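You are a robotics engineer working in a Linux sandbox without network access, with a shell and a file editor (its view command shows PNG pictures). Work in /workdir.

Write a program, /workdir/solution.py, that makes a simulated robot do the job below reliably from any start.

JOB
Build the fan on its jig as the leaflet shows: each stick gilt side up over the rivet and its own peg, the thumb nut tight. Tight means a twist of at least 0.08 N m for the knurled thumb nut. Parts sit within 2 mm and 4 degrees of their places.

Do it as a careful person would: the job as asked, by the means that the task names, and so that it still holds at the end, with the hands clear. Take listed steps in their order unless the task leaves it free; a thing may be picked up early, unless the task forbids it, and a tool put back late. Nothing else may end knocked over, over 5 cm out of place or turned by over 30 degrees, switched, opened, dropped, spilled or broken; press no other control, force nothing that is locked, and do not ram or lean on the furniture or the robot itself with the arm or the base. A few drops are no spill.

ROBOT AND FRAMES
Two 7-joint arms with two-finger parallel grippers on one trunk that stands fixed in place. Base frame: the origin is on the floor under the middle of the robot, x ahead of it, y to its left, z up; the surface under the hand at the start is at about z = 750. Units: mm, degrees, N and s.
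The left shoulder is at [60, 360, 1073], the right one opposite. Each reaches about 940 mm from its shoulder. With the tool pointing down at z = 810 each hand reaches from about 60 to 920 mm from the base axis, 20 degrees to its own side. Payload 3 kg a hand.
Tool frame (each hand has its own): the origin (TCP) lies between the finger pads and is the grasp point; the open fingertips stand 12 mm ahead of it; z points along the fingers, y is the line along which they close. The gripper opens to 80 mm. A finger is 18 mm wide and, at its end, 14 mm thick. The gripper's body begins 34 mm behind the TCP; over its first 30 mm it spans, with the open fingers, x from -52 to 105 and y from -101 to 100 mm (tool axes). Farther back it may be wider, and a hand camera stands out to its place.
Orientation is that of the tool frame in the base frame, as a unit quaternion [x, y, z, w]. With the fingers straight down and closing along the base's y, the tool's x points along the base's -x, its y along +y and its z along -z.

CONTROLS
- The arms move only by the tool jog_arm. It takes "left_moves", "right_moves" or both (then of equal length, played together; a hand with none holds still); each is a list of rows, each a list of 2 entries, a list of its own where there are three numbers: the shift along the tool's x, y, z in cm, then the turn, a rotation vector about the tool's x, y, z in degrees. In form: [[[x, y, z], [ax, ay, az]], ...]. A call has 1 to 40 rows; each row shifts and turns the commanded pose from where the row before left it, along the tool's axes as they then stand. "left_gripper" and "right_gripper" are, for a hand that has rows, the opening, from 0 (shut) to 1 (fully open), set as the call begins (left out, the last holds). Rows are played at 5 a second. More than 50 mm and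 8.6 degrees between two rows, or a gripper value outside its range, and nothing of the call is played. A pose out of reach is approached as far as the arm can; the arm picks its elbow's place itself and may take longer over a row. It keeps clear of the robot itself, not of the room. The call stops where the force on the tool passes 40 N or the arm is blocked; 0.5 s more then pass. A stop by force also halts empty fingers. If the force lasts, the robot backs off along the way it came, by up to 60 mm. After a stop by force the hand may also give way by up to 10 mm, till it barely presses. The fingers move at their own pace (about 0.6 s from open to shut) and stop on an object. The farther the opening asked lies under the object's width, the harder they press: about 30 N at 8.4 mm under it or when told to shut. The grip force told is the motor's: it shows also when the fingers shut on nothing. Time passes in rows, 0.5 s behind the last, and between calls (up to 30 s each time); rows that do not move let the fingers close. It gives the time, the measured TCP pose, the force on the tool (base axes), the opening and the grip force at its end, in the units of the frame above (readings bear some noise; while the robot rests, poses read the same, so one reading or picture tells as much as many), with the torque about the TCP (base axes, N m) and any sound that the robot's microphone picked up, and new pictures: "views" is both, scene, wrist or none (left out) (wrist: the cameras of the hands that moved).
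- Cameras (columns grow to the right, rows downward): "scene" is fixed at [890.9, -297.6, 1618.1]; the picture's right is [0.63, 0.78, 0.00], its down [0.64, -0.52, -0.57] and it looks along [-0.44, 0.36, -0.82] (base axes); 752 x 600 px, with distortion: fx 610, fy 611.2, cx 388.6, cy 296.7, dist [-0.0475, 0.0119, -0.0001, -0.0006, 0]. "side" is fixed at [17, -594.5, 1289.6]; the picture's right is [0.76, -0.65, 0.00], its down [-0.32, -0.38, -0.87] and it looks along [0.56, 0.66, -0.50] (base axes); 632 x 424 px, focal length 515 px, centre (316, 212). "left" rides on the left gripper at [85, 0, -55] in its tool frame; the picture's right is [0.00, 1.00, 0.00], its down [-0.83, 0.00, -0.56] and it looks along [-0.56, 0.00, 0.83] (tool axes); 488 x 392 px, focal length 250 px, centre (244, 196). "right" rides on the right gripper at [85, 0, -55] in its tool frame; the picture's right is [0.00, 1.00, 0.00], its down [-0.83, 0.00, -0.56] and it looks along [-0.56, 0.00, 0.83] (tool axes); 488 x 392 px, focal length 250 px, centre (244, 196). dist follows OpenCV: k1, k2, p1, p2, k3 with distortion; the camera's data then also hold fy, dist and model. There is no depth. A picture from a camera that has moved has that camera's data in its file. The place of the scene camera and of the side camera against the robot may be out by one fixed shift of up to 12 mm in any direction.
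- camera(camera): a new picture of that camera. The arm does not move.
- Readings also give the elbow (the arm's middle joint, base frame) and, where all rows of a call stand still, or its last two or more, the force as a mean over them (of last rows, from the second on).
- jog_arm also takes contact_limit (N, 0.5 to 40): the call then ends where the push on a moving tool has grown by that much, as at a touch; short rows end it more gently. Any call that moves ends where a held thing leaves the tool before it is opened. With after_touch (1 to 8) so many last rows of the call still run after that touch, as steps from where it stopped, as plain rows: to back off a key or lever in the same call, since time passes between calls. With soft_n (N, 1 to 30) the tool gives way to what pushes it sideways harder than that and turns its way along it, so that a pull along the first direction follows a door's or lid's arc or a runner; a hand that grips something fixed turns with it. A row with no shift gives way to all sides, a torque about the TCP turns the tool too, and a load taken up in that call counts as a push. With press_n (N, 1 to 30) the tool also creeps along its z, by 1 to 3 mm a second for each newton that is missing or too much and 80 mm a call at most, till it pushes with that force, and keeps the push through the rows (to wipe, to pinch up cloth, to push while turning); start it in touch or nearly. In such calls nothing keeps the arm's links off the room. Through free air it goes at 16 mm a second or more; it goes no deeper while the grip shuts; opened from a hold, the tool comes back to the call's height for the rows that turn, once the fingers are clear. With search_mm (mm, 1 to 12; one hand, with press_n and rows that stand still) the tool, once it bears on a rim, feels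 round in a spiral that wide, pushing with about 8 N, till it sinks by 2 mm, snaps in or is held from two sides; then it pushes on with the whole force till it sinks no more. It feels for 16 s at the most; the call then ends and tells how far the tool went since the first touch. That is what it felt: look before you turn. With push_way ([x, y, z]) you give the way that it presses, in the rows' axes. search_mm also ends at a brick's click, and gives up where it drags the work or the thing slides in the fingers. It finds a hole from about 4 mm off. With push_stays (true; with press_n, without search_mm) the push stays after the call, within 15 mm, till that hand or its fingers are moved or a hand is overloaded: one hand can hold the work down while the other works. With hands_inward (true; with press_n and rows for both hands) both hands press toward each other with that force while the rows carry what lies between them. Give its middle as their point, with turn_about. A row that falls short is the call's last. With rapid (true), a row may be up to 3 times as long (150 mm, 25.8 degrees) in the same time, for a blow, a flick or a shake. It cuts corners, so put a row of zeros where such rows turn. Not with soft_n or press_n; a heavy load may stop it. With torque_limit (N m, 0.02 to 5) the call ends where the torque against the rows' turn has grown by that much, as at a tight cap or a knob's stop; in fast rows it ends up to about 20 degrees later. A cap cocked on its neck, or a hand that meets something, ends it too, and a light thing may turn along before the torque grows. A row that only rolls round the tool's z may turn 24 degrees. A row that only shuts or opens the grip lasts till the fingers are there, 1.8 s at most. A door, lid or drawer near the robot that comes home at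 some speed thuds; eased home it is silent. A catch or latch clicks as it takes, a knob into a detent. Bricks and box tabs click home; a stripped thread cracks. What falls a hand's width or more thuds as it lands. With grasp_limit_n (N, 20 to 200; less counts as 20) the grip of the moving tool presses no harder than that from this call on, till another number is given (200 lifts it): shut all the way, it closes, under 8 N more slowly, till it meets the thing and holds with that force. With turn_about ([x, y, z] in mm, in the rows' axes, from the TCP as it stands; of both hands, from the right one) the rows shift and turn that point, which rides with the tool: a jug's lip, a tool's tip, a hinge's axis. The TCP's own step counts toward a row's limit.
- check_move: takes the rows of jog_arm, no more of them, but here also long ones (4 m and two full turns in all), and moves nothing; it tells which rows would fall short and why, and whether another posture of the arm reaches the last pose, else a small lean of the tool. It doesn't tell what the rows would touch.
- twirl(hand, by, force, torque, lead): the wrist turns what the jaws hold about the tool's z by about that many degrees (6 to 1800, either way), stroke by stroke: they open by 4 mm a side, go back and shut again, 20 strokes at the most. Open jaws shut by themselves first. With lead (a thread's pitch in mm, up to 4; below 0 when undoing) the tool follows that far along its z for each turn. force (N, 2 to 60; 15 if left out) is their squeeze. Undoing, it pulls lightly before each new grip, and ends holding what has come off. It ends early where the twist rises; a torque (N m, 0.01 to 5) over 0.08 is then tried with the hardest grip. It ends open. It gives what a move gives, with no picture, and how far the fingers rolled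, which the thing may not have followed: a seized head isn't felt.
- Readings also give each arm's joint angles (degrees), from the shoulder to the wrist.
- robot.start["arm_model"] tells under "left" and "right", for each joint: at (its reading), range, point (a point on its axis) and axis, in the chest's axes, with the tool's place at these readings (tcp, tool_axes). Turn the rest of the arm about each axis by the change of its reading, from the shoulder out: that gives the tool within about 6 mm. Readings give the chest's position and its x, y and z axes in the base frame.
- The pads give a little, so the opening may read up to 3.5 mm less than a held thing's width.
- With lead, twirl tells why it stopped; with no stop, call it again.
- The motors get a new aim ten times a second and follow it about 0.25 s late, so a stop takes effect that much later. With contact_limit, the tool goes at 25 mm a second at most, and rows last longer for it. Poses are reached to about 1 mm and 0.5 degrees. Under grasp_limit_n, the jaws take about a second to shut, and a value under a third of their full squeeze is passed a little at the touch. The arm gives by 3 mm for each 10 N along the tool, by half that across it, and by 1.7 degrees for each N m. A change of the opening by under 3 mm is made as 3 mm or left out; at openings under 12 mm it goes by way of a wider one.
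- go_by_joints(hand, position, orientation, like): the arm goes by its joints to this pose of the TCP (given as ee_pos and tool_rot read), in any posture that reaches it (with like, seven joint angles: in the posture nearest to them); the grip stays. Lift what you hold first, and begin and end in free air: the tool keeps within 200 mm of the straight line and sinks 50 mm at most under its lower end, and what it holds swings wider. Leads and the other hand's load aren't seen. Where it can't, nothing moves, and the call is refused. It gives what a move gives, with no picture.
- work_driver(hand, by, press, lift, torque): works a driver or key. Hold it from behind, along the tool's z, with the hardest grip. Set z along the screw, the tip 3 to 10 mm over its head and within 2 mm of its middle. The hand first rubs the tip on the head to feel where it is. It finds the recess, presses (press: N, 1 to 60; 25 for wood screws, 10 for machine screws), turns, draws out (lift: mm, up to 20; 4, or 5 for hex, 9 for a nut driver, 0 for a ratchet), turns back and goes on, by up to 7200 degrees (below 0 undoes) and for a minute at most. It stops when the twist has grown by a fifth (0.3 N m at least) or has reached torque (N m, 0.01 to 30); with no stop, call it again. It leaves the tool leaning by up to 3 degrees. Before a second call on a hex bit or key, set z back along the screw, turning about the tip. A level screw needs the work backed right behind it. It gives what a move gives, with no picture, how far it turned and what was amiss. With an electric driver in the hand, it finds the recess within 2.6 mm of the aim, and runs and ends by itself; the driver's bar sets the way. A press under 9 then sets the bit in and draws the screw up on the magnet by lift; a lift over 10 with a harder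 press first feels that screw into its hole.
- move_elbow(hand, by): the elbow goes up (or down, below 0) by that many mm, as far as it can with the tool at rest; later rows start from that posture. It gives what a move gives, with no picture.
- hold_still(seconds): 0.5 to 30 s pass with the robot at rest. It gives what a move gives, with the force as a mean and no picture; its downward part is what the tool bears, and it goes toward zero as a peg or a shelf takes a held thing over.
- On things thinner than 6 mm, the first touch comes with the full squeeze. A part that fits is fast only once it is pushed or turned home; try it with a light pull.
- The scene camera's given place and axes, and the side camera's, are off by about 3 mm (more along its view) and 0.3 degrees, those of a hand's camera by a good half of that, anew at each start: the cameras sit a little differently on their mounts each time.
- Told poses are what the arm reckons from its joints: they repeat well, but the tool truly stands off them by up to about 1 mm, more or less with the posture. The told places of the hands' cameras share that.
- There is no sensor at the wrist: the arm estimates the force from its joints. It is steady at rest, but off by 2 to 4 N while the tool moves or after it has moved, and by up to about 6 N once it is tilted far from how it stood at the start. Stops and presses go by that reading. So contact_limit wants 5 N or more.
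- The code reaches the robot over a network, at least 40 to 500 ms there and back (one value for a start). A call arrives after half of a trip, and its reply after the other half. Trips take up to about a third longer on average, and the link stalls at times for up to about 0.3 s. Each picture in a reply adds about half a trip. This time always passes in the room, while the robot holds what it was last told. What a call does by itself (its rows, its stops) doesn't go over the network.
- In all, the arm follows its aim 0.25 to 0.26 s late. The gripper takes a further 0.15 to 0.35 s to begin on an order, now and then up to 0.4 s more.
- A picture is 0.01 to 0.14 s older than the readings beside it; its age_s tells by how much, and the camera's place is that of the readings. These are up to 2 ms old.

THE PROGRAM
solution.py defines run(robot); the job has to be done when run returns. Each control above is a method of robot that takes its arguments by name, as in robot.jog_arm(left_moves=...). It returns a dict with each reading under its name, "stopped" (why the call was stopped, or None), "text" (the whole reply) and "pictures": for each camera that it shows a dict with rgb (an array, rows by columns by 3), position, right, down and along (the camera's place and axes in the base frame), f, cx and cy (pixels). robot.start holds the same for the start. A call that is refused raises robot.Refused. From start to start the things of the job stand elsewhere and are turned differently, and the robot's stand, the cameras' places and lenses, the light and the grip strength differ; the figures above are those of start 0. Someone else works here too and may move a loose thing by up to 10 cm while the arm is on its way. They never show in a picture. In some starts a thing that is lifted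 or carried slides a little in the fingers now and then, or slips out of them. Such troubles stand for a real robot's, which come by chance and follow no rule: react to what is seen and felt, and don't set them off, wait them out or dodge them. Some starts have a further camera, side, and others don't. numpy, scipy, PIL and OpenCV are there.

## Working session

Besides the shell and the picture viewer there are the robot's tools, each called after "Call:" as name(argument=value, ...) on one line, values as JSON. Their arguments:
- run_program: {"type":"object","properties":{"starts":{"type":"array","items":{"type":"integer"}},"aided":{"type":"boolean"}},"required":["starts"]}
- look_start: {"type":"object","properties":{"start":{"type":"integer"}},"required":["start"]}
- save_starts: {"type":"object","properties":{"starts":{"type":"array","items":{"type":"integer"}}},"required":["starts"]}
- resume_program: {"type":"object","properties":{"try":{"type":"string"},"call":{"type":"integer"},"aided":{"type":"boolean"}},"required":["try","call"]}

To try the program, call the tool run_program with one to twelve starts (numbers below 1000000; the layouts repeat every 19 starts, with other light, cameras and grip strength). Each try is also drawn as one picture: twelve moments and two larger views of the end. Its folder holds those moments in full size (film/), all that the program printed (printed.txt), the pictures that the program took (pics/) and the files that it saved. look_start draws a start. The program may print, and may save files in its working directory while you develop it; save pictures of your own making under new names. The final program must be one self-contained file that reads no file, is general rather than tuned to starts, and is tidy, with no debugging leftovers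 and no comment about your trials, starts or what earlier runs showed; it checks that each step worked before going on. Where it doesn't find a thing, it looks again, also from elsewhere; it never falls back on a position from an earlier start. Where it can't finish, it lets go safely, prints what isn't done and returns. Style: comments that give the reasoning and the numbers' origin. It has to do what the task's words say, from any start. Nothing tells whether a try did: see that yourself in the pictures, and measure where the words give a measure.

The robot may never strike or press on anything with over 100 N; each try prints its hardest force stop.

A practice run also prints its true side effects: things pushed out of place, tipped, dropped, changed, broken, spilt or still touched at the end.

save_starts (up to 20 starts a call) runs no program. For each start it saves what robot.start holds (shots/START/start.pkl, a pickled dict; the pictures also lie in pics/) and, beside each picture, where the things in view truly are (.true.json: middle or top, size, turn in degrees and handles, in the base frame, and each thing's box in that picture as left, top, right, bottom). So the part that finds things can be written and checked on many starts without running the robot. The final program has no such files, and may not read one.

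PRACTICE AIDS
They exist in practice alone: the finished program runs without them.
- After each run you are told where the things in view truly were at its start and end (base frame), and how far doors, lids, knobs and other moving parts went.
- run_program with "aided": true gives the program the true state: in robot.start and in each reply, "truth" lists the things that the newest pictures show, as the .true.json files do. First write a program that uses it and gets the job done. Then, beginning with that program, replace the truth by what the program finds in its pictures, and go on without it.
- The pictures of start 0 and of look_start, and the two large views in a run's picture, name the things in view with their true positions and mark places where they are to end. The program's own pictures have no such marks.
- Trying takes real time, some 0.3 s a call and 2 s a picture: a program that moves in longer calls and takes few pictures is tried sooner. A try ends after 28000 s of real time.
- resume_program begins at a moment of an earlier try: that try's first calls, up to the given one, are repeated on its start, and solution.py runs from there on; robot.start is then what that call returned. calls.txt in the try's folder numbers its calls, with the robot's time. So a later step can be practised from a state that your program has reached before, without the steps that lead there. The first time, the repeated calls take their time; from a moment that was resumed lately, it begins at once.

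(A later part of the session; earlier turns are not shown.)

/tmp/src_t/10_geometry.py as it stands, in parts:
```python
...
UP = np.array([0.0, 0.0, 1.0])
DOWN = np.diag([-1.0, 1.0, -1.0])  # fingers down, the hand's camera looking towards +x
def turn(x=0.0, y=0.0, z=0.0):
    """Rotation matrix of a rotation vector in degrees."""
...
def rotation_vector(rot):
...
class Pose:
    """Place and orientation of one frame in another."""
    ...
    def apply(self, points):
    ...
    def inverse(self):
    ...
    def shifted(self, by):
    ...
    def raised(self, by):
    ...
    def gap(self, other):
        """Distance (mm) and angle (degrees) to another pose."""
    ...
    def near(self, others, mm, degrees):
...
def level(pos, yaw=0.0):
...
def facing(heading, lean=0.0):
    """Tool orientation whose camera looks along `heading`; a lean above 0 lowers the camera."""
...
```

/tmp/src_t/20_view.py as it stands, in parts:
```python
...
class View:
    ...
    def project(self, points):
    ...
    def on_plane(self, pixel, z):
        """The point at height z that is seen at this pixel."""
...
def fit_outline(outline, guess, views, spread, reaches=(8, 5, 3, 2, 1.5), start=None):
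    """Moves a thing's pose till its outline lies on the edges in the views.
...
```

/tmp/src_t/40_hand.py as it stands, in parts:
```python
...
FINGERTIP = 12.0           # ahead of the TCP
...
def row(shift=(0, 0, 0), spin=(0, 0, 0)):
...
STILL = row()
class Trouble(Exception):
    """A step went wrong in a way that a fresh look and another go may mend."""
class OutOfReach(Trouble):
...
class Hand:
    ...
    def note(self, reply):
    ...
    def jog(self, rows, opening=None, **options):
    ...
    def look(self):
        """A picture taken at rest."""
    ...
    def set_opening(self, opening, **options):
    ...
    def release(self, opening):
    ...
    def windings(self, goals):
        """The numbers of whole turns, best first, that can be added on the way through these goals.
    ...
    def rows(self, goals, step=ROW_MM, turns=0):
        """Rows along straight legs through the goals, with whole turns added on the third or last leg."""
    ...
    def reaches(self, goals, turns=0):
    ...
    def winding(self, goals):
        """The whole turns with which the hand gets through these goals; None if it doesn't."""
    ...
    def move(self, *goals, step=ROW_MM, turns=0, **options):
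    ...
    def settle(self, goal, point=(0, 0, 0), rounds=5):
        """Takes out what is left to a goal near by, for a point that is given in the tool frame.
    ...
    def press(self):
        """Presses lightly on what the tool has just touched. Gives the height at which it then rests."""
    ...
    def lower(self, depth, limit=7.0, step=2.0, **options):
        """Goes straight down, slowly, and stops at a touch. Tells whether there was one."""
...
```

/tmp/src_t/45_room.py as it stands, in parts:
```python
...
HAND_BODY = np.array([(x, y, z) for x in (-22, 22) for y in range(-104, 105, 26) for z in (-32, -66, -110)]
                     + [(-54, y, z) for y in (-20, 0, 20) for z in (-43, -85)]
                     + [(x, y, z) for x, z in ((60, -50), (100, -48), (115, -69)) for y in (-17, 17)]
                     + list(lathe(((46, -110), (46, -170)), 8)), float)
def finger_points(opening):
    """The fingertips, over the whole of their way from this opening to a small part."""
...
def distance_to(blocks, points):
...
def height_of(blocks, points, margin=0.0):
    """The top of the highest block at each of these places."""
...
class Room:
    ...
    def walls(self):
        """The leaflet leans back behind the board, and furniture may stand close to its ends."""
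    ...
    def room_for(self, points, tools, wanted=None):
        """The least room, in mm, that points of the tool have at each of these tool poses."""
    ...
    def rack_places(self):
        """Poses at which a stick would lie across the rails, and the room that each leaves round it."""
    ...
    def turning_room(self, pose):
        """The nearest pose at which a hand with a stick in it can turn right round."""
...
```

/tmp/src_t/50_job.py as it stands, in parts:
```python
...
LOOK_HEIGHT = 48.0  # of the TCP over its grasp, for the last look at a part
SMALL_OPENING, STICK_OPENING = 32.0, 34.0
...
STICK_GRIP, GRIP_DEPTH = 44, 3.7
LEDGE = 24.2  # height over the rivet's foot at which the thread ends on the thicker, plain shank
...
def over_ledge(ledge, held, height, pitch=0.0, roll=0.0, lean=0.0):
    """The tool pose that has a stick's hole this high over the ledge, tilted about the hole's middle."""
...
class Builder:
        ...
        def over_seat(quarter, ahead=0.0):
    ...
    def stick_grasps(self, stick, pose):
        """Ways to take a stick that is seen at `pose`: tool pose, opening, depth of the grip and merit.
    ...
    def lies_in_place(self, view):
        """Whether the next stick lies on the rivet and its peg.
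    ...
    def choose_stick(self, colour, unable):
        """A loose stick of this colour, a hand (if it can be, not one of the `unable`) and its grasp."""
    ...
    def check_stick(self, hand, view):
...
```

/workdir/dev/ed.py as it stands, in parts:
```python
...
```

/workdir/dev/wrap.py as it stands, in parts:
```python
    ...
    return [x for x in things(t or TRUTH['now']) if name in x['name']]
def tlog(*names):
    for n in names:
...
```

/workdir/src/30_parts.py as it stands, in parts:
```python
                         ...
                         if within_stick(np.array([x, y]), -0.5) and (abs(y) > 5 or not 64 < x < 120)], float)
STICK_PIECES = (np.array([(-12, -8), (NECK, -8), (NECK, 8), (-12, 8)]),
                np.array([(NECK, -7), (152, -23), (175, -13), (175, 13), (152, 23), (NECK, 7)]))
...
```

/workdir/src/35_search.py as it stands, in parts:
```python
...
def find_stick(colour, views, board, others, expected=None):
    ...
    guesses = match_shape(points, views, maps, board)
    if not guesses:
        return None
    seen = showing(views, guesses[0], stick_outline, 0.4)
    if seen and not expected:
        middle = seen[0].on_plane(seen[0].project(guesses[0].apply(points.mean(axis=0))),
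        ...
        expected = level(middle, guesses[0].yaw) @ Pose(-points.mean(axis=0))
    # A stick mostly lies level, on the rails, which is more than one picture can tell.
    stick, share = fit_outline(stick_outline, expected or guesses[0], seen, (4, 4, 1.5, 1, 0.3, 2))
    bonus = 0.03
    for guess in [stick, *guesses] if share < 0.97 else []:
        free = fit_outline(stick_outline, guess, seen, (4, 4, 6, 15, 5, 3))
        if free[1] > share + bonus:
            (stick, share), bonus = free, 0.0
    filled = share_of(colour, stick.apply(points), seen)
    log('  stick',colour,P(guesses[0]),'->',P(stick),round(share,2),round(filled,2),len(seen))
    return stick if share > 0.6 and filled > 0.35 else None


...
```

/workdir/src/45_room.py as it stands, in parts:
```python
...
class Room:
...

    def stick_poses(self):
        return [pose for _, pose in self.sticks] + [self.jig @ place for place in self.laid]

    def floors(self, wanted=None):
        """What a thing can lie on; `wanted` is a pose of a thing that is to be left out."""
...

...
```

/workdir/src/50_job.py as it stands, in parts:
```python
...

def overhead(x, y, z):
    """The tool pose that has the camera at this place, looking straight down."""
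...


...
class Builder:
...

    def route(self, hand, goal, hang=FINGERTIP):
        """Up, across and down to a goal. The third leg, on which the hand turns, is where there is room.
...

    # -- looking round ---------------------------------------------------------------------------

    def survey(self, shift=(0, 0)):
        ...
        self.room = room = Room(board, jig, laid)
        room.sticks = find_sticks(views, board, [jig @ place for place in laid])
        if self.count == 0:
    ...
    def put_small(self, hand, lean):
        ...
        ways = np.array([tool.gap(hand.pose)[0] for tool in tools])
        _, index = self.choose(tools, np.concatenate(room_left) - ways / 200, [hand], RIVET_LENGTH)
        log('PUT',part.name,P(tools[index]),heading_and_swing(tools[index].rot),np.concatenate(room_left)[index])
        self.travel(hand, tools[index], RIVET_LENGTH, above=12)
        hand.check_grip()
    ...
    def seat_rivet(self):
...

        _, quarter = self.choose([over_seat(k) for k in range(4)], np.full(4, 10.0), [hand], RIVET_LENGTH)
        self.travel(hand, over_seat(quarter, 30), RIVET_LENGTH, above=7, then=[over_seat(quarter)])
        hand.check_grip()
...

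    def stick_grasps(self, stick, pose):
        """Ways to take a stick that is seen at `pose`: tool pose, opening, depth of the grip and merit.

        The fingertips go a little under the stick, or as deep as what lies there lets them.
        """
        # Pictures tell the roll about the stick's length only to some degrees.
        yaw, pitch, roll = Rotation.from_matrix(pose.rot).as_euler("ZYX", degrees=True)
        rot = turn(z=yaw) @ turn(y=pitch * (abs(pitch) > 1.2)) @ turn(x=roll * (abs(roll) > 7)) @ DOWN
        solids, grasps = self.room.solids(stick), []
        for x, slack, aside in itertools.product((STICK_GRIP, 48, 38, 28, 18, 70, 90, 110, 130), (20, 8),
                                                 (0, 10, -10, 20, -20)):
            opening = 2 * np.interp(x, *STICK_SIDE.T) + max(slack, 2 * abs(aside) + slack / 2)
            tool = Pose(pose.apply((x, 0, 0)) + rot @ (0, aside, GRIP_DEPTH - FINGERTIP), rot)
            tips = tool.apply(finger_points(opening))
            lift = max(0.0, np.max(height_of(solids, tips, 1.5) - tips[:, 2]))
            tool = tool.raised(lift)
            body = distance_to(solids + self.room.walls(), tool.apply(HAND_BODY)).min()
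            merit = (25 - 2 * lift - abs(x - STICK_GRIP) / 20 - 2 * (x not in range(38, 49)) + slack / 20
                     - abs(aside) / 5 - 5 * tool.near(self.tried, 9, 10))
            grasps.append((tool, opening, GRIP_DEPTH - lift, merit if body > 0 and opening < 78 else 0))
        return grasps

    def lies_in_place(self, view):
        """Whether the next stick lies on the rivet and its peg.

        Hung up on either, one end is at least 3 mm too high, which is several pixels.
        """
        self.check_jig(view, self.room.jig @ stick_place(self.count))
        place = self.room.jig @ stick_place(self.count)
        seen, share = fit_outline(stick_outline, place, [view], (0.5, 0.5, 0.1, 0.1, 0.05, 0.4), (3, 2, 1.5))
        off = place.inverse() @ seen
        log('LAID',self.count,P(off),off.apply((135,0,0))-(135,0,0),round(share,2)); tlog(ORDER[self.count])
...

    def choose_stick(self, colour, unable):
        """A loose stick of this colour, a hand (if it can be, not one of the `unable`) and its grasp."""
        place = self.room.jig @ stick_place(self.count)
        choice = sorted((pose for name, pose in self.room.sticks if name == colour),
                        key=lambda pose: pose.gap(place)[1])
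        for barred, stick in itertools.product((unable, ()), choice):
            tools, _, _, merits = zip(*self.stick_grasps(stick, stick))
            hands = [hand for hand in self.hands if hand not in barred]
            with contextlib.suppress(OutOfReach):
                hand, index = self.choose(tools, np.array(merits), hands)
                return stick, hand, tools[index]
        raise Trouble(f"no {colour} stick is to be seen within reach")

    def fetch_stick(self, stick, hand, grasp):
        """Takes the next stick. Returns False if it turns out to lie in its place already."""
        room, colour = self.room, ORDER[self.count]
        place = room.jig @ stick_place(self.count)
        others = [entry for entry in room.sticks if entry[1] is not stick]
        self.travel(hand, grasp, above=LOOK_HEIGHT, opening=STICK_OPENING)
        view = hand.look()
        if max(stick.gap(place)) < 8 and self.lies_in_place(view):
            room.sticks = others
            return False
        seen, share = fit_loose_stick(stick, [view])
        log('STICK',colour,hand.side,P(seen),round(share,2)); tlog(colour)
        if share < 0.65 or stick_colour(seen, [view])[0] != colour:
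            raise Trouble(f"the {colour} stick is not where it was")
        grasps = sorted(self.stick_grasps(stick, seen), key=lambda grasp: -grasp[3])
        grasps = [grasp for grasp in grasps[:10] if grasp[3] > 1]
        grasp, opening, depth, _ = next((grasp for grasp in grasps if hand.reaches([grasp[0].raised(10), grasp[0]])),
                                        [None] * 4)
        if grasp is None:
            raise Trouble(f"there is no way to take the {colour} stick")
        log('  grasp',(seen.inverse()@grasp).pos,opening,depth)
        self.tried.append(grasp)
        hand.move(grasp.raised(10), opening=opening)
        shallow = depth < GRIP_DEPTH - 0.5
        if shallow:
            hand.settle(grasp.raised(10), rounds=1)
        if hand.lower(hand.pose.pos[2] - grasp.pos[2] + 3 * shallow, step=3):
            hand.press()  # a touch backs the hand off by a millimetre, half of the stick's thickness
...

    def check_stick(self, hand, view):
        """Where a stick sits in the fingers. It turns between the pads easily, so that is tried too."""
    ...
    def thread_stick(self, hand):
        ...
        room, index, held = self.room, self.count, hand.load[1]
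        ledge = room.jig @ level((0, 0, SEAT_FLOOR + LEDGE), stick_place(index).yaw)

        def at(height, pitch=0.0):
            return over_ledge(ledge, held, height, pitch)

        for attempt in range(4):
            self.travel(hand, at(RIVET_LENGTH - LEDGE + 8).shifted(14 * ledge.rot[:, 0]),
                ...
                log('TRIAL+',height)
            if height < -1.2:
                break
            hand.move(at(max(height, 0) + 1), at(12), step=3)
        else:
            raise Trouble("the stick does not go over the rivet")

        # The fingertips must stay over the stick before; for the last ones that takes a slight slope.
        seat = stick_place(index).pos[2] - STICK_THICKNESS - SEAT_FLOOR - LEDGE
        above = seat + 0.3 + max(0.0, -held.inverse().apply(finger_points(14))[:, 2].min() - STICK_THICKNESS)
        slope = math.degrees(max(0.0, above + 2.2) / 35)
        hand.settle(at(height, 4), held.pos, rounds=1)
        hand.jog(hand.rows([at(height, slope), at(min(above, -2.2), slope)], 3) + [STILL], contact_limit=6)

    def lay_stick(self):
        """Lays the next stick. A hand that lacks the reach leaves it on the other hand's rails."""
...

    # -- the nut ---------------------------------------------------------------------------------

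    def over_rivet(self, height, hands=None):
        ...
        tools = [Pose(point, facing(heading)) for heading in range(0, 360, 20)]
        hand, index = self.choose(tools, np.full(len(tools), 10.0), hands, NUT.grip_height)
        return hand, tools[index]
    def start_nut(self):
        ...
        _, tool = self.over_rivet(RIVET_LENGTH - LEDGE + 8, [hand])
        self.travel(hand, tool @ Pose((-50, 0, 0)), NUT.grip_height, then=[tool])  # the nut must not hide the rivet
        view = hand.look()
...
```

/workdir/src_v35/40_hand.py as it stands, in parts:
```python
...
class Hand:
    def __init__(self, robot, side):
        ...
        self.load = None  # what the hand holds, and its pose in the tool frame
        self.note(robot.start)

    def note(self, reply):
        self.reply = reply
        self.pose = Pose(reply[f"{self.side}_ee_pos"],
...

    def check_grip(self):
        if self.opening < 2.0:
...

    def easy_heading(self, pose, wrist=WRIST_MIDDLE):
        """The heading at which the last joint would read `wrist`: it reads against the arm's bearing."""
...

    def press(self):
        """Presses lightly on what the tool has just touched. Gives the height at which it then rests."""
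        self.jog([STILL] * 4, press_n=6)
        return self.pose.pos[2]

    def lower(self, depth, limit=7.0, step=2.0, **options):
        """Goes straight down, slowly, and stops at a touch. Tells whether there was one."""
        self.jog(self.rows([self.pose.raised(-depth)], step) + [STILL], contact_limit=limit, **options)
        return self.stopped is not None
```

```bash
cd /workdir && cat > /tmp/e.py <<'E'
exec(open('/workdir/dev/ed.py').read())
f=F('40')
f.rep('''        self.note(robot.start)

''','''        self.note(robot.start)
        self.home, self.home_joints = self.pose, self.joints

''')
f.rep('''    def press(self):
        """Presses lightly on what the tool has just touched. Gives the height at which it then rests."""
        self.jog([STILL] * 4, press_n=6)
        return self.pose.pos[2]
''','''    def press(self):
        """Presses lightly on what the tool has just touched. Gives the height at which it then rests."""
        self.jog([STILL] * 4, press_n=6)
        return self.pose.pos[2]

    def rest(self, free_force):
        """Makes the fingertips, which a touch may have backed off, lie on a surface with next to no force."""
        self.press()
        give = math.floor(0.3 * (self.force - free_force) @ -self.pose.rot[:, 2] + 0.1)  # 0.3 mm a newton
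        self.jog([row((0, 0, -max(give, 0))), STILL, STILL])
''')
f.rep('''    def check_grip(self):''','''    def grip_edges(self, width):
        """Takes a thin thing by its edges, part way at first: fingers that miss would climb on it and wedge."""
        wide = self.opening
        self.set_opening(width - 5.5)
        if abs(self.opening - (width - 1)) > 2.5:
            self.release(wide)
            raise Trouble(f"the {self.side} hand's fingers did not meet the edges")
        self.set_opening(0)

    def check_grip(self):''')
f.rep('''    def easy_heading(''','''    def hang(self, rot):
        """How far the hand, with what it holds, reaches under the TCP when it is turned so."""
        points = [finger_points(self.opening), HAND_BODY]
        if self.load:
            thing, held = self.load
            points += [held.apply(body) for body in (STICK_BODIES if thing in ORDER else thing.bodies)]
        return -(np.vstack(points) @ rot[2]).min()

    def easy_heading(''')
f=F('45')
f.rep('''    def floors(''','''    def top(self):
        """The height of the highest thing on the board."""
        tips = [pose.apply(STICK_BODIES[k])[:, 2].max() for pose in self.stick_poses() for k in (0, 1)]
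        return max([self.felt + SEAT_FLOOR + RIVET_LENGTH + NUT_HEIGHT * self.nut_on, *tips])

    def floors(''')
f=F('50')
f.between('    def route(self','    # -- looking round','''    def route(self, hand, goal):
        """Up, across and down to a goal. The third leg, on which the hand turns, is where there is room.

        A load is carried just clear of everything, so that a fall is short.
        """
        height = self.room.top() + 10 + max(hand.hang(hand.pose.rot), hand.hang(goal.rot))
        start, end = (pose.raised(max(0.0, height - pose.pos[2])) for pose in (hand.pose, goal))
        if hand.windings([goal]) != [0] or start.gap(end)[1] > 10 or abs(start.pos[2] - end.pos[2]) > 60:
            return [start, self.room.turning_room(start), self.room.turning_room(end), end, goal]
        return [start, start, end, end, goal]

    def travel(self, hand, goal, above=0.0, then=(), **options):
        """Goes to a place `above` a goal, in such a way that the goal and the poses `then` stay in reach."""
        goal, then = goal.raised(above), [goal, *then]
        route = self.route(hand, goal)
        turns = hand.winding([*route, *then])
        if turns is not None:
            hand.move(*route, turns=turns, **options)
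            if hand.stopped:
                raise Trouble(f"the {hand.side} hand was {hand.stopped}")
        if turns is None or hand.pose.gap(goal)[0] > 5 or hand.pose.gap(goal)[1] > 3:
            raise OutOfReach(f"the {hand.side} hand does not get there")

    def withdraw(self, hand, goal):
        """Goes to a place high over the table, as nearly as the arm can."""
        route = self.route(hand, goal)
        hand.move(*route, turns=hand.windings(route)[0])

    def untwist(self, hand):
        """Near its shoulder an arm may twist its first and third joints against each other and lose reach."""
        if abs(hand.joints[2]) > 50 and not hand.load:
            log('UNTWIST',hand.side,hand.joints)
            self.withdraw(hand, hand.home)
            with contextlib.suppress(self.robot.Refused):
                hand.note(self.robot.go_by_joints(hand=hand.side, position=hand.home.pos.tolist(),
                                                  orientation=Rotation.from_matrix(hand.home.rot).as_quat().tolist(),
                                                  like=hand.home_joints))

    def park(self, hand):
        place = self.room.board.apply((0, hand.sign * (BOARD_HALF[1] + 10), 0))
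        goal = Pose((540, place[1], 1050), facing(0))
        if hand.pose.gap(goal)[0] > 20:
            self.untwist(hand)
            self.withdraw(hand, goal)

    def choose(self, tools, merits, hands=None):
        """The hand, and the number of the best of these tool poses that it reaches.

        Poses with a merit of 1 or less are left out, and so are those close to one that was out of reach.
        The other hand is taken out of the way.
        """
        costs = {}
        for hand in self.hands if hands is None else hands:
            strain = np.array([hand.strain(tool) for tool in tools])
            stretch = np.linalg.norm(tools[np.argmax(merits)].pos - hand.shoulder)
            costs[hand] = strain / 100 + np.maximum(strain - 135, 0) / 3 + stretch / 20 - merits
        usable = np.flatnonzero(np.asarray(merits) > 1)
        for hand in sorted(costs, key=lambda hand: costs[hand].min()) if len(usable) else ():
            self.park(next(other for other in self.hands if other is not hand))
            self.untwist(hand)
            failed = []
            for index in usable[np.argsort(costs[hand][usable])]:
                if len(failed) < 40 and not tools[index].near(failed, 30, 18):
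                    if hand.winding(self.route(hand, tools[index])) is not None:
                        return hand, index
                    failed.append(tools[index])
        raise OutOfReach("no hand can get there")

''')
f.rep("np.concatenate(room_left) - ways / 200, [hand], RIVET_LENGTH)","np.concatenate(room_left) - ways / 200, [hand])")
f.rep("self.travel(hand, tools[index], RIVET_LENGTH, above=12)","self.travel(hand, tools[index], above=12)")
f.rep("np.full(4, 10.0), [hand], RIVET_LENGTH)","np.full(4, 10.0), [hand])")
f.rep("over_seat(quarter, 30), RIVET_LENGTH, above=7","over_seat(quarter, 30), above=7")
f.rep("np.full(len(tools), 10.0), hands, NUT.grip_height)","np.full(len(tools), 10.0), hands)")
f.rep("tool @ Pose((-50, 0, 0)), NUT.grip_height, then","tool @ Pose((-50, 0, 0)), then")
f.rep('''def overhead(''','''# A way to take a stick. Its width is as the pads meet it, and the depth is that of the fingertips under
# its face. Only a firm grasp will do for threading.
Grasp = collections.namedtuple("Grasp", "tool opening width depth firm merit")


def overhead(''')
f.between('    def stick_grasps(','    def lies_in_place','''    def stick_grasps(self, stick, pose):
        """Ways to take a stick that is seen at `pose`.

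        The fingertips go a little under it, or as deep as what lies there lets them. Where there is no
        room to lean as the stick does, the hand leans less.
        """
        # Pictures tell the roll about the stick's length only to some degrees.
        yaw, pitch, roll = Rotation.from_matrix(pose.rot).as_euler("ZYX", degrees=True)
        pitch, roll = pitch * (abs(pitch) > 1.2), roll * (abs(roll) > 7)
        slant = math.hypot(pitch, roll)
        solids, grasps = self.room.solids(stick), []
        for lean, x, slack, aside in itertools.product((1, 0.6, 0.3) if slant > 10 else (1,),
                                                       (STICK_GRIP, 48, 38, 28, 18, 8, 70, 90, 110, 130),
                                                       (20, 8), (0, 10, -10, 20, -20)):
            rot = turn(z=yaw) @ turn(y=lean * pitch) @ turn(x=lean * roll) @ DOWN
            half = np.abs(turn(x=(1 - lean) * roll) @ (0, np.interp(x, *STICK_SIDE.T), 0))
            opening = 2 * half[1] + max(slack, 2 * abs(aside) + slack / 2)
            depth = GRIP_DEPTH + min(slant / 3, 3)
            tool = Pose(pose.apply((x, 0, 0)) + rot @ (0, aside, depth + half[2] - FINGERTIP), rot)
            tips = tool.apply(finger_points(opening))
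            lift = max(0.0, np.max(height_of(solids, tips, 1.5) + 0.7 - tips[:, 2]))
            tool, depth = tool.raised(lift), depth - lift
            firm = depth >= GRIP_DEPTH and 38 <= x <= 48 and slant < 4
            merit = (40 + 2 * firm - 8 * (depth < GRIP_DEPTH) - 2 * lift - abs(x - STICK_GRIP) / 20 + slack / 20
                     - abs(aside) / 5 - (1 - lean) * slant / 5 - 8 * tool.near(self.tried, 9, 10))
            body = distance_to(solids + self.room.walls(), tool.apply(HAND_BODY)).min()
            if body > 0 and opening < 78 and depth > 0:
                grasps.append(Grasp(tool, opening, 2 * half[1], depth, firm, merit))
        return sorted(grasps, key=lambda grasp: -grasp.merit)

''')
f.between('    def choose_stick(','    def check_stick','''    def choose_stick(self, colour, unable):
        """A loose stick of this colour, a hand (if it can be, not one of the `unable`) and its pose for it.

        Of the two guards, one that has fallen goes first, as it could be in the way.
        """
        room, place = self.room, self.room.jig @ stick_place(self.count)
        choice = sorted((pose for name, pose in room.sticks if name == colour),
                        key=lambda pose: (abs(room.board.inverse().apply(pose.pos)[1]) > 190, pose.gap(place)[1]))
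        for barred, stick in itertools.product((unable, ()), choice):
            grasps = self.stick_grasps(stick, stick)
            hands = [hand for hand in self.hands if hand not in barred and grasps]
            with contextlib.suppress(OutOfReach):
                hand, index = self.choose([grasp.tool for grasp in grasps],
                                          np.array([grasp.merit for grasp in grasps]), hands)
                return stick, hand, grasps[index].tool
        raise Trouble(f"no {colour} stick is to be seen within reach")

    def grip_stick(self, hand, stick, view):
        """Grips the next stick, which the hand stands over and has this view of. Returns the grasp."""
        room, colour = self.room, ORDER[self.count]
        others = [entry for entry in room.sticks if entry[1] is not stick]
        seen = find_stick(colour, [view], room.board, others + list(zip(ORDER, room.laid_poses())), stick)
        log('STICK',colour,hand.side,P(seen)); tlog(colour)
        if not seen or seen.gap(stick)[0] > 25:
            raise Trouble(f"the {colour} stick is not where it was")
        if share_of("gilt", seen.apply(GILT_POINTS), [view]) < 0.3:
            raise Trouble(f"the {colour} stick lies gilt side down")
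        grasp = next((grasp for grasp in self.stick_grasps(stick, seen)[:10]
                      if hand.reaches([grasp.tool.raised(10), grasp.tool])), None)
        if grasp is None:
            raise OutOfReach(f"there is no way to take the {colour} stick")
        log('  grasp',(seen.inverse()@grasp.tool).pos,P(grasp.tool),grasp[1:],share_of("gilt", seen.apply(GILT_POINTS), [view]))
        self.tried.append(grasp.tool)
        hand.move(grasp.tool.raised(10), opening=grasp.opening)
        shallow, free_force = grasp.depth < GRIP_DEPTH, hand.force
        if shallow:
            hand.settle(grasp.tool.raised(10), rounds=1)
        if hand.lower(hand.pose.pos[2] - grasp.tool.pos[2] + 4 * shallow, step=3 if grasp.firm else 1.5):
            hand.rest(free_force)
            grasp = grasp._replace(firm=False)
        log('  down',hand.pose.pos[2]-grasp.tool.pos[2])
        if hand.pose.pos[2] > grasp.tool.pos[2] + grasp.depth - 0.7:
            raise Trouble(f"the fingers met something beside the {colour} stick")
        hand.grip_edges(grasp.width)
        held = hand.pose.inverse() @ seen
        held.pos[1] -= held.apply((held.pos[0], 0, 0))[1]  # the pads have centred it
        room.sticks, hand.load = others, (colour, held)
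        return grasp

    def put_stick(self, hand, side):
        """Lays the stick in a hand on a free stretch of the rails, if it can be on this side (+1: left).

        The hand has room to lean by 15 degrees. A stick that sits further aslant settles as it is let go.
        """
        colour, held = hand.load
        slant = rotation_vector(DOWN @ held.rot)
        left = turn(*slant * max(0.0, 1 - 15 / max(np.linalg.norm(slant), 1)))
        lowest = (np.vstack(STICK_BODIES) @ left[2]).min()
        places, room_left = self.room.rack_places()
        tools = [place @ Pose(-lowest * UP, left) @ held.inverse() for place in places]
        ways = np.array([tool.gap(hand.pose)[0] for tool in tools])
        wanted = [side * self.room.board.inverse().apply(place.pos)[1] > 0 for place in places]
        merits = np.minimum(room_left, 12) + 8 + 8 * np.array(wanted) - ways / 100
        _, index = self.choose(tools, merits * (self.room.room_for(HAND_BODY, tools) > 0), [hand])
        log('PUTBACK',colour,P(places[index]),room_left[index],slant)
        self.travel(hand, tools[index], above=10)
        hand.lower(10)
        hand.release(hand.opening + 14)
        self.room.sticks.append((colour, places[index]))

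''')
f.rep('''        ledge = room.jig @ level((0, 0, SEAT_FLOOR + LEDGE), stick_place(index).yaw)

        def at(height, pitch=0.0):
            return over_ledge(ledge, held, height, pitch)

        for attempt''','''        ledge = room.jig @ level((0, 0, SEAT_FLOOR + LEDGE), stick_place(index).yaw)

        def at(height, pitch=0.0):
            return over_ledge(ledge, held, height, pitch)

        for attempt''')
f.rep('''            if height < -1.2:
                break
            hand.move(at(max(height, 0) + 1), at(12), step=3)
        else:
            raise Trouble("the stick does not go over the rivet")

        # The fingertips must stay over the stick before; for the last ones that takes a slight slope.
        seat = stick_place(index).pos[2] - STICK_THICKNESS - SEAT_FLOOR - LEDGE
''','''            if height < -1.2:
                hand.settle(at(height, 4), held.pos, rounds=1)
                return self.sink_stick(hand, ledge, height)
            hand.move(at(max(height, 0) + 1), at(12), step=3)
        raise Trouble("the stick does not go over the rivet")

    def sink_stick(self, hand, ledge, height):
        """Takes a stick from this height on the rivet's shank down to its place, and lets go.

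        The fingertips must stay over the stick before; for the last ones that takes a slight slope.
        """
        held = hand.load[1]
        seat = stick_place(self.count).pos[2] - STICK_THICKNESS - SEAT_FLOOR - LEDGE
''')
f.between('''        hand.settle(at(height, 4), held.pos, rounds=1)
        hand.jog(hand.rows([at(height, slope)''','''    # -- the nut ---''','''        way = [over_ledge(ledge, held, station, slope) for station in (height, min(above, -2.2))]
        hand.jog(hand.rows(way, 3) + [STILL], contact_limit=6)
        hand.release(26)

    def handle_stick(self, hand, stick, view):
        """Grips a stick and takes it a step further. Tells whether it should now lie in its place.

        One that lay awkwardly is first laid on the rails. One that is on the rivet's shank already is
        only turned onto its peg: pulled off, it could bind and lift the rivet.
        """
        grasp = self.grip_stick(hand, stick, view)
        ledge = self.room.jig @ level((0, 0, SEAT_FLOOR + LEDGE), stick_place(self.count).yaw)
        hole = (ledge.inverse() @ hand.pose @ hand.load[1]).pos
        if np.linalg.norm(hole[:2]) < 2.5 and hole[2] < 0:
            height = min(hole[2], -2.2)
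            hand.move(over_ledge(ledge.shifted(ledge.rot @ (*hole[:2], 0)), hand.load[1], height, 4), step=2)
            self.sink_stick(hand, ledge.shifted(ledge.rot @ (*hole[:2], 0)), height)
            return True
        hand.move(hand.pose.raised(10), step=5)
        hand.check_grip()
        self.tried = []
        if grasp.firm:
            self.thread_stick(hand)
        else:
            self.travel(hand, hand.pose, above=30)
            self.check_stick(hand, hand.look())
            self.put_stick(hand, hand.sign)
        return grasp.firm

    def lay_stick(self):
        """Lays the next stick. A hand that lacks the reach leaves it to the other."""
        room, unable = self.room, []
        for _ in range(5):
            stick, hand, tool = self.choose_stick(ORDER[self.count], unable)
            try:
                self.travel(hand, tool, above=LOOK_HEIGHT, opening=STICK_OPENING)
                view = hand.look()
                if max(stick.gap(room.jig @ stick_place(self.count))) < 8 and self.lies_in_place(view):
                    room.sticks = [entry for entry in room.sticks if entry[1] is not stick]
                elif not self.handle_stick(hand, stick, view):
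                    continue
                elif not self.lies_in_place(hand.look()):
                    raise Trouble("the stick does not lie in its place")
                room.laid.append(stick_place(self.count))
                self.count += 1
                return
            except OutOfReach as far:
                log('HANDOVER',far)
                unable.append(hand)
                if hand.load:
                    self.put_stick(hand, -hand.sign)
        raise Trouble("neither hand gets the stick to its place")

''')
f=F('45')
f.rep('''    def stick_poses(self):
        return [pose for _, pose in self.sticks] + [self.jig @ place for place in self.laid]
''','''    def laid_poses(self):
        return [self.jig @ place for place in self.laid]

    def stick_poses(self):
        return [pose for _, pose in self.sticks] + self.laid_poses()
''')
f=F('30')
f.rep('''STICK_PIECES = (''','''GILT_POINTS = np.array([(x + k * a, 0, 0) for x, a, _ in DIAMONDS for k in (-0.3, 0, 0.3)])
STICK_PIECES = (''')
f=F('50')
f.rep("room.sticks = find_sticks(views, board, [jig @ place for place in laid])","room.sticks = find_sticks(views, board, room.laid_poses())")
E
python3 /tmp/e.py; cat /tmp/t2.out | cut -c1-200
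```

```text
/020_start39 1 0 9s min [0.93, 0.86]   
/020_start46 1 0 8s min [0.97, 0.81]   
/020_start50 1 0 8s min [0.94, 0.9]   
/020_start55 1 0 8s min [0.94, 0.83]    
      guard err [-0.31 -0.6   1.73] yaw 90/90.0 tilt 4/0 [0.97, 0.99, 2] [0.94, 0.83, 3]
/021_start41 1 0 8s min [0.92, 0.9]   
/022_start41 1 0 8s min [0.92, 0.89]   
/022_start42 1 0 9s min [0.89, 0.87]   
s/026_start3 1 0 8s min [0.91, 0.84]   
/026_start41 1 0 9s min [0.91, 0.88]    
      guard err [-0.34 -1.77  4.09] yaw -89/-90.0 tilt 2/0 [0.97, 0.88, 4] [0.91, 0.93, 4]
/030_start41 1 0 8s min [0.91, 0.88]   
/030_start41 29 4 5s min [0.94, 0.97]   
/030_start41 36 4 5s min [0.95, 0.98]   
/030_start41 43 4 5s min [0.95, 0.98]   
/030_start41 50 4 6s min [0.93, 0.96]   
/030_start41 57 4 5s min [0.94, 0.97]   
/030_start41 65 4 6s min [0.93, 0.96]   
/030_start41 72 4 5s min [0.92, 0.97]   
/030_start42 1 0 9s min [0.89, 0.93]   
/030_start42 28 4 5s min [0.97, 0.98]   
/030_start42 35 4 6s min [0.95, 0.97]   
```

```bash
cd /workdir && cat > /tmp/e.py <<'E'
exec(open('/workdir/dev/ed.py').read())
f=F('50')
f.between('''        if np.linalg.norm(hole[:2]) < 2.5 and hole[2] < 0:''','''            return True
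        hand.move(hand.pose.raised(10)''','''        if np.linalg.norm(hole[:2]) < 2.5 and hole[2] < 0.5:
            ledge, height = ledge @ Pose((*hole[:2], 0)), min(hole[2] - 0.5, -2.2)
            log('ON SHANK',hole)
            hand.move(over_ledge(ledge, hand.load[1], height, 4), step=2)
            self.sink_stick(hand, ledge, height)
''')
f=F('35')
f.between('''    if seen and not expected:''','''    bonus = 0.03''','''    # A stick mostly lies level, on the rails, which is more than one picture can tell.
    middle, rails = points.mean(axis=0), board.pos[2] + RAIL_TOP + STICK_THICKNESS
    if seen and not expected:
        expected = level(seen[0].on_plane(seen[0].project(guesses[0].apply(middle)), rails), guesses[0].yaw)
    elif seen:
        guesses, expected = [expected, *guesses], level(expected.apply(middle), expected.yaw)
    else:
        return None
    stick, share = fit_outline(stick_outline, expected @ Pose(-middle), seen, (4, 4, 2, 1, 0.3, 2))
''')
f.rep('''    if not guesses:
        return None
    seen = showing(views, guesses[0], stick_outline, 0.4)
''','''    seen = guesses and showing(views, guesses[0], stick_outline, 0.4)
    if not seen:
        return None
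''')
f.between('''    if seen and not expected:''','''    stick, share = fit_outline(stick_outline, expected @''','''    if expected:
        guesses, flat = [expected, *guesses], level(expected.apply(middle), expected.yaw)
    else:
        flat = level(seen[0].on_plane(seen[0].project(guesses[0].apply(middle)), rails), guesses[0].yaw)
''')
f.rep("expected @ Pose(-middle), seen","flat @ Pose(-middle), seen")
E
python3 /tmp/e.py
cat > dev/xdrop.py <<'E'

import random as _random
_travel=Builder.travel; _dropped=set(); _rng=_random.Random()
DROP_P=1.0; DROP_SMALL=False; MISPLACE=(2,6)
def _travel2(self,hand,goal,above=0.0,then=(),**o):
    if hand.load and (DROP_SMALL or hand.load[0] in ORDER):
        key=(hand.load[0] if isinstance(hand.load[0],str) else hand.load[0].name,self.count)
        if key not in _dropped:
            _dropped.add(key)
            route=self.route(hand,goal.raised(above)); turns=hand.winding([*route,goal,*then])
            if turns is not None and _rng.random()<DROP_P:
                rows=hand.rows(route,turns=turns)
                k=_rng.randint(1,max(1,len(rows)-2))
                log('DROP',key,k,len(rows))
                hand.jog(rows[:k]); hand.jog(rows[k:k+4],opening=hand.opening+8); hand.jog([STILL]*4,opening=0)
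                log('DROPPED',hand.pose.pos); tlog(key[0])
                raise Trouble('dev drop')
    return _travel(self,hand,goal,above,then,**o)
Builder.travel=_travel2
_sink=Builder.sink_stick; _mis=set()
def _sink2(self,hand,ledge,height):
    if self.count in MISPLACE and self.count not in _mis:
        _mis.add(self.count); log('MISPLACE')
        ledge=ledge@level((0,0,0),_rng.choice((-1.6,1.6)))
        hand.move(over_ledge(ledge,hand.load[1],height,4),step=2)
    return _sink(self,hand,ledge,height)
Builder.sink_stick=_sink2
E
sed -i 's/^def tlog(\*names):/def tlog(*names):\n    if not TRUTH: return/' dev/wrap.py
cat > dev/t4.py <<'E'
exec(open('/workdir/dev/t2.py').read().split("if __name__")[0])
# close views of sticks
for d in sorted(glob.glob('runs/03[0-5]_*')):
    last=None; n=0
    for l in open(d+'/log.txt'):
        m=re.match(r'  look v(\d+)',l)
        if m: last=int(m[1])
        m=re.match(r'SURVEY \(([-\d.]+),([-\d.]+),([-\d.]+)\) yaw ([-\d.]+)',l)
        if m: board=level([float(m[k]) for k in (1,2,3)],float(m[4]))
        m=re.match(r'STICK (\w+) \w+ \(([-\d.]+),([-\d.]+),([-\d.]+)\) yaw ([-\d.]+) tilt ([\d.]+) ([\d.]+)',l)
        if m:
            v=V(d,last); p=level([float(m[k])+np.random.normal(0,1.5) for k in (2,3,4)],float(m[5])); LOG=[]
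            t0=time.time(); s=find_stick(m[1],[v],board,[],p)
            t=min(truths([v],m[1]),key=lambda t:np.linalg.norm(np.array(t['centre'])-p.apply((81,0,0))))
            if s is None: print(d,last,m[1],None,LOG); continue
            e=s.apply((81.5,0,-1))-t['centre']; g=share_of('gilt',s.apply(GILT_POINTS),[v])
            if np.abs(e).max()>1.8 or abs(s.tilt-t['tilt'])>1.2 or g<0.8 or LOG[-1][-3]<0.95 or LOG[-1][-2]<0.7: print(d,last,m[1],e,round(s.tilt,1),t['tilt'],round(g,2),LOG[-1][-3:],round(time.time()-t0,1))
            n+=1
    print(d,n)
E
python3 dev/t4.py; cat /tmp/t2.out | tail -n +22 | cut -c1-200
```

```text
runs/030_start41 21 orange [ 0.39 -0.49  0.27] 0.4 0 0.77 [1.0, 0.99, 1] 0.3
runs/030_start41 4
runs/030_start42 4
runs/031_start39 10
runs/031_start41 56 blue [-0.45 -0.5  -0.42] 0.4 0 0.77 [1.0, 0.98, 1] 0.2
runs/031_start41 60 purple [ 0.24 -0.64  0.76] 0.4 0 0.77 [0.99, 0.98, 1] 0.3
runs/031_start41 11
runs/032_start46 0
runs/032_start50 0
runs/033_start44 17 red [ 0.09 -0.43  0.37] 0.3 0 0.77 [1.0, 0.98, 1] 0.2
runs/033_start44 21 orange [-0.09 -0.53  0.66] 0.3 0 0.77 [0.99, 0.97, 1] 0.3
runs/033_start44 9
runs/033_start50 20 red [-0.09 -0.27  0.45] 0.3 0 0.77 [1.0, 0.98, 1] 0.3
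runs/033_start50 24 orange [-0.09 -0.81  0.11] 0.4 0 0.77 [1.0, 0.97, 1] 0.3
runs/033_start50 69 purple [ 0.16 -0.81 -0.02] 0.4 0 0.77 [1.0, 0.98, 1] 0.3
runs/033_start50 12
runs/034_start45 37 guard [-2.15 -2.08  2.6 ] 25.0 24 0.92 [0.88, 0.95, 1] 0.4
runs/034_start45 7
runs/034_start54 2
runs/035_start45 77 guard [-0.39 -0.47  0.03] 0.4 0 0.92 [0.99, 0.6, 1] 0.3
runs/035_start45 88 guard [-0.42 -0.5  -0.03] 0.3 0 0.92 [1.0, 0.6, 1] 0.3
runs/035_start45 99 guard [-0.18 -0.38  0.12] 0.4 0 0.92 [1.0, 0.58, 1] 0.3
runs/035_start45 110 guard [-0.25 -0.4   0.01] 0.5 0 0.92 [1.0, 0.6, 1] 0.3
runs/035_start45 121 guard [-0.27 -0.6   0.13] 0.4 0 0.92 [0.99, 0.58, 1] 0.3
runs/035_start45 132 guard [-0.41 -0.26 -0.08] 0.3 0 0.92 [0.99, 0.6, 1] 0.3
runs/035_start45 143 guard [-0.34 -0.36  0.05] 0.3 0 0.92 [1.0, 0.58, 1] 0.3
runs/035_start45 8
runs/035_start54 52 red [0.22 0.23 0.19] 0.2 0 0.85 [0.99, 0.6, 1] 0.2
runs/035_start54 71 red [-0.3   0.55  0.16] 0.2 0 0.92 [1.0, 0.52, 1] 0.2
runs/035_start54 103 orange [ 0.38 -0.18  0.15] 0.8 1 0.77 [1.0, 0.9, 1] 0.3
runs/035_start54 159 yellow [ 0.65 -2.6   1.55] 13.0 13 0.92 [0.98, 0.98, 1] 0.4
runs/035_start54 213 teal [-12.48 -14.55 -23.7 ] 14.2 29 0.23 [0.7, 0.87, 1] 0.4
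runs/035_start54 222 teal [ 1.01  5.5  -5.43] 24.5 29 0.46 [0.67, 0.61, 1] 0.4
runs/035_start54 233 teal [ -2.     0.69 -13.67] 25.7 29 0.0 [0.78, 0.85, 1] 0.4
runs/035_start54 267 blue [ 0.27 -0.16  0.34] 0.3 0 0.77 [1.0, 0.98, 1] 0.3
runs/035_start54 277 blue [-0.34  0.85  0.53] 0.3 0 0.77 [1.0, 0.98, 1] 0.2
runs/035_start54 287 blue [-0.54 -0.1   0.12] 0.2 0 0.69 [0.98, 0.98, 1] 0.3
runs/035_start54 26
/030_start42 35 4 6s min [0.95, 0.97]   
/030_start42 42 4 5s min [0.96, 0.98]   
/030_start42 49 4 5s min [0.97, 0.98]   
/030_start42 56 4 5s min [0.93, 0.98]   
/030_start42 63 4 5s min [0.98, 0.97]   
/030_start42 70 4 5s min [0.96, 0.98]   
/031_start39 1 0 8s min [0.93, 0.86]   
/031_start39 26 3 7s min [0.61, 0.83]   
/031_start41 1 0 8s min [0.92, 0.9]   
/031_start41 25 2 6s min [0.94, 0.97]   
/031_start41 45 5 6s min [0.94, 0.95]   
/032_start46 1 0 7s min [0.98, 0.8]   
```

```bash
cd /workdir; pkill -f t2.py; ls; ls src dev; wc -l src/*.py dev/wrap.py dev/x*.py; cat dev/build.sh
```

```text
__pycache__
dev
pics
runs
shots
solution.py
src
src_v31
src_v35
start0
dev:
build.sh
cal.py
draw.py
e1.py
e2.py
e3.py
e4.py
e5.py
e6.py
ed.py
jigfit.py
lg.sh
lib0.py
mont.py
num.py
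s1.py
s2.py
t1.py
t2.py
t3.py
t4.py
util.py
wrap.py
x1.py
x2.py
x3.py
x4.py
x5.py
x6.py
x7.py
x8.py
x9.py
xc.py
xdrop.py
xflat.py
xnut.py

src:
00_head.py
10_geometry.py
20_view.py
30_parts.py
35_search.py
40_hand.py
45_room.py
50_job.py
    12 src/00_head.py
    88 src/10_geometry.py
   265 src/20_view.py
   141 src/30_parts.py
   285 src/35_search.py
   178 src/40_hand.py
   141 src/45_room.py
   787 src/50_job.py
    36 dev/wrap.py
    64 dev/x1.py
    34 dev/x2.py
    31 dev/x3.py
     2 dev/x4.py
    38 dev/x5.py
    28 dev/x6.py
    14 dev/x7.py
    25 dev/x8.py
    22 dev/x9.py
    84 dev/xc.py
    27 dev/xdrop.py
    41 dev/xflat.py
    18 dev/xnut.py
  2361 total
#!/bin/bash
# usage: build.sh [extra files]  -> solution.py with the development wrapper
cd /workdir && cat src/*.py dev/wrap.py "$@" > solution.py && python3 -m py_compile solution.py
```

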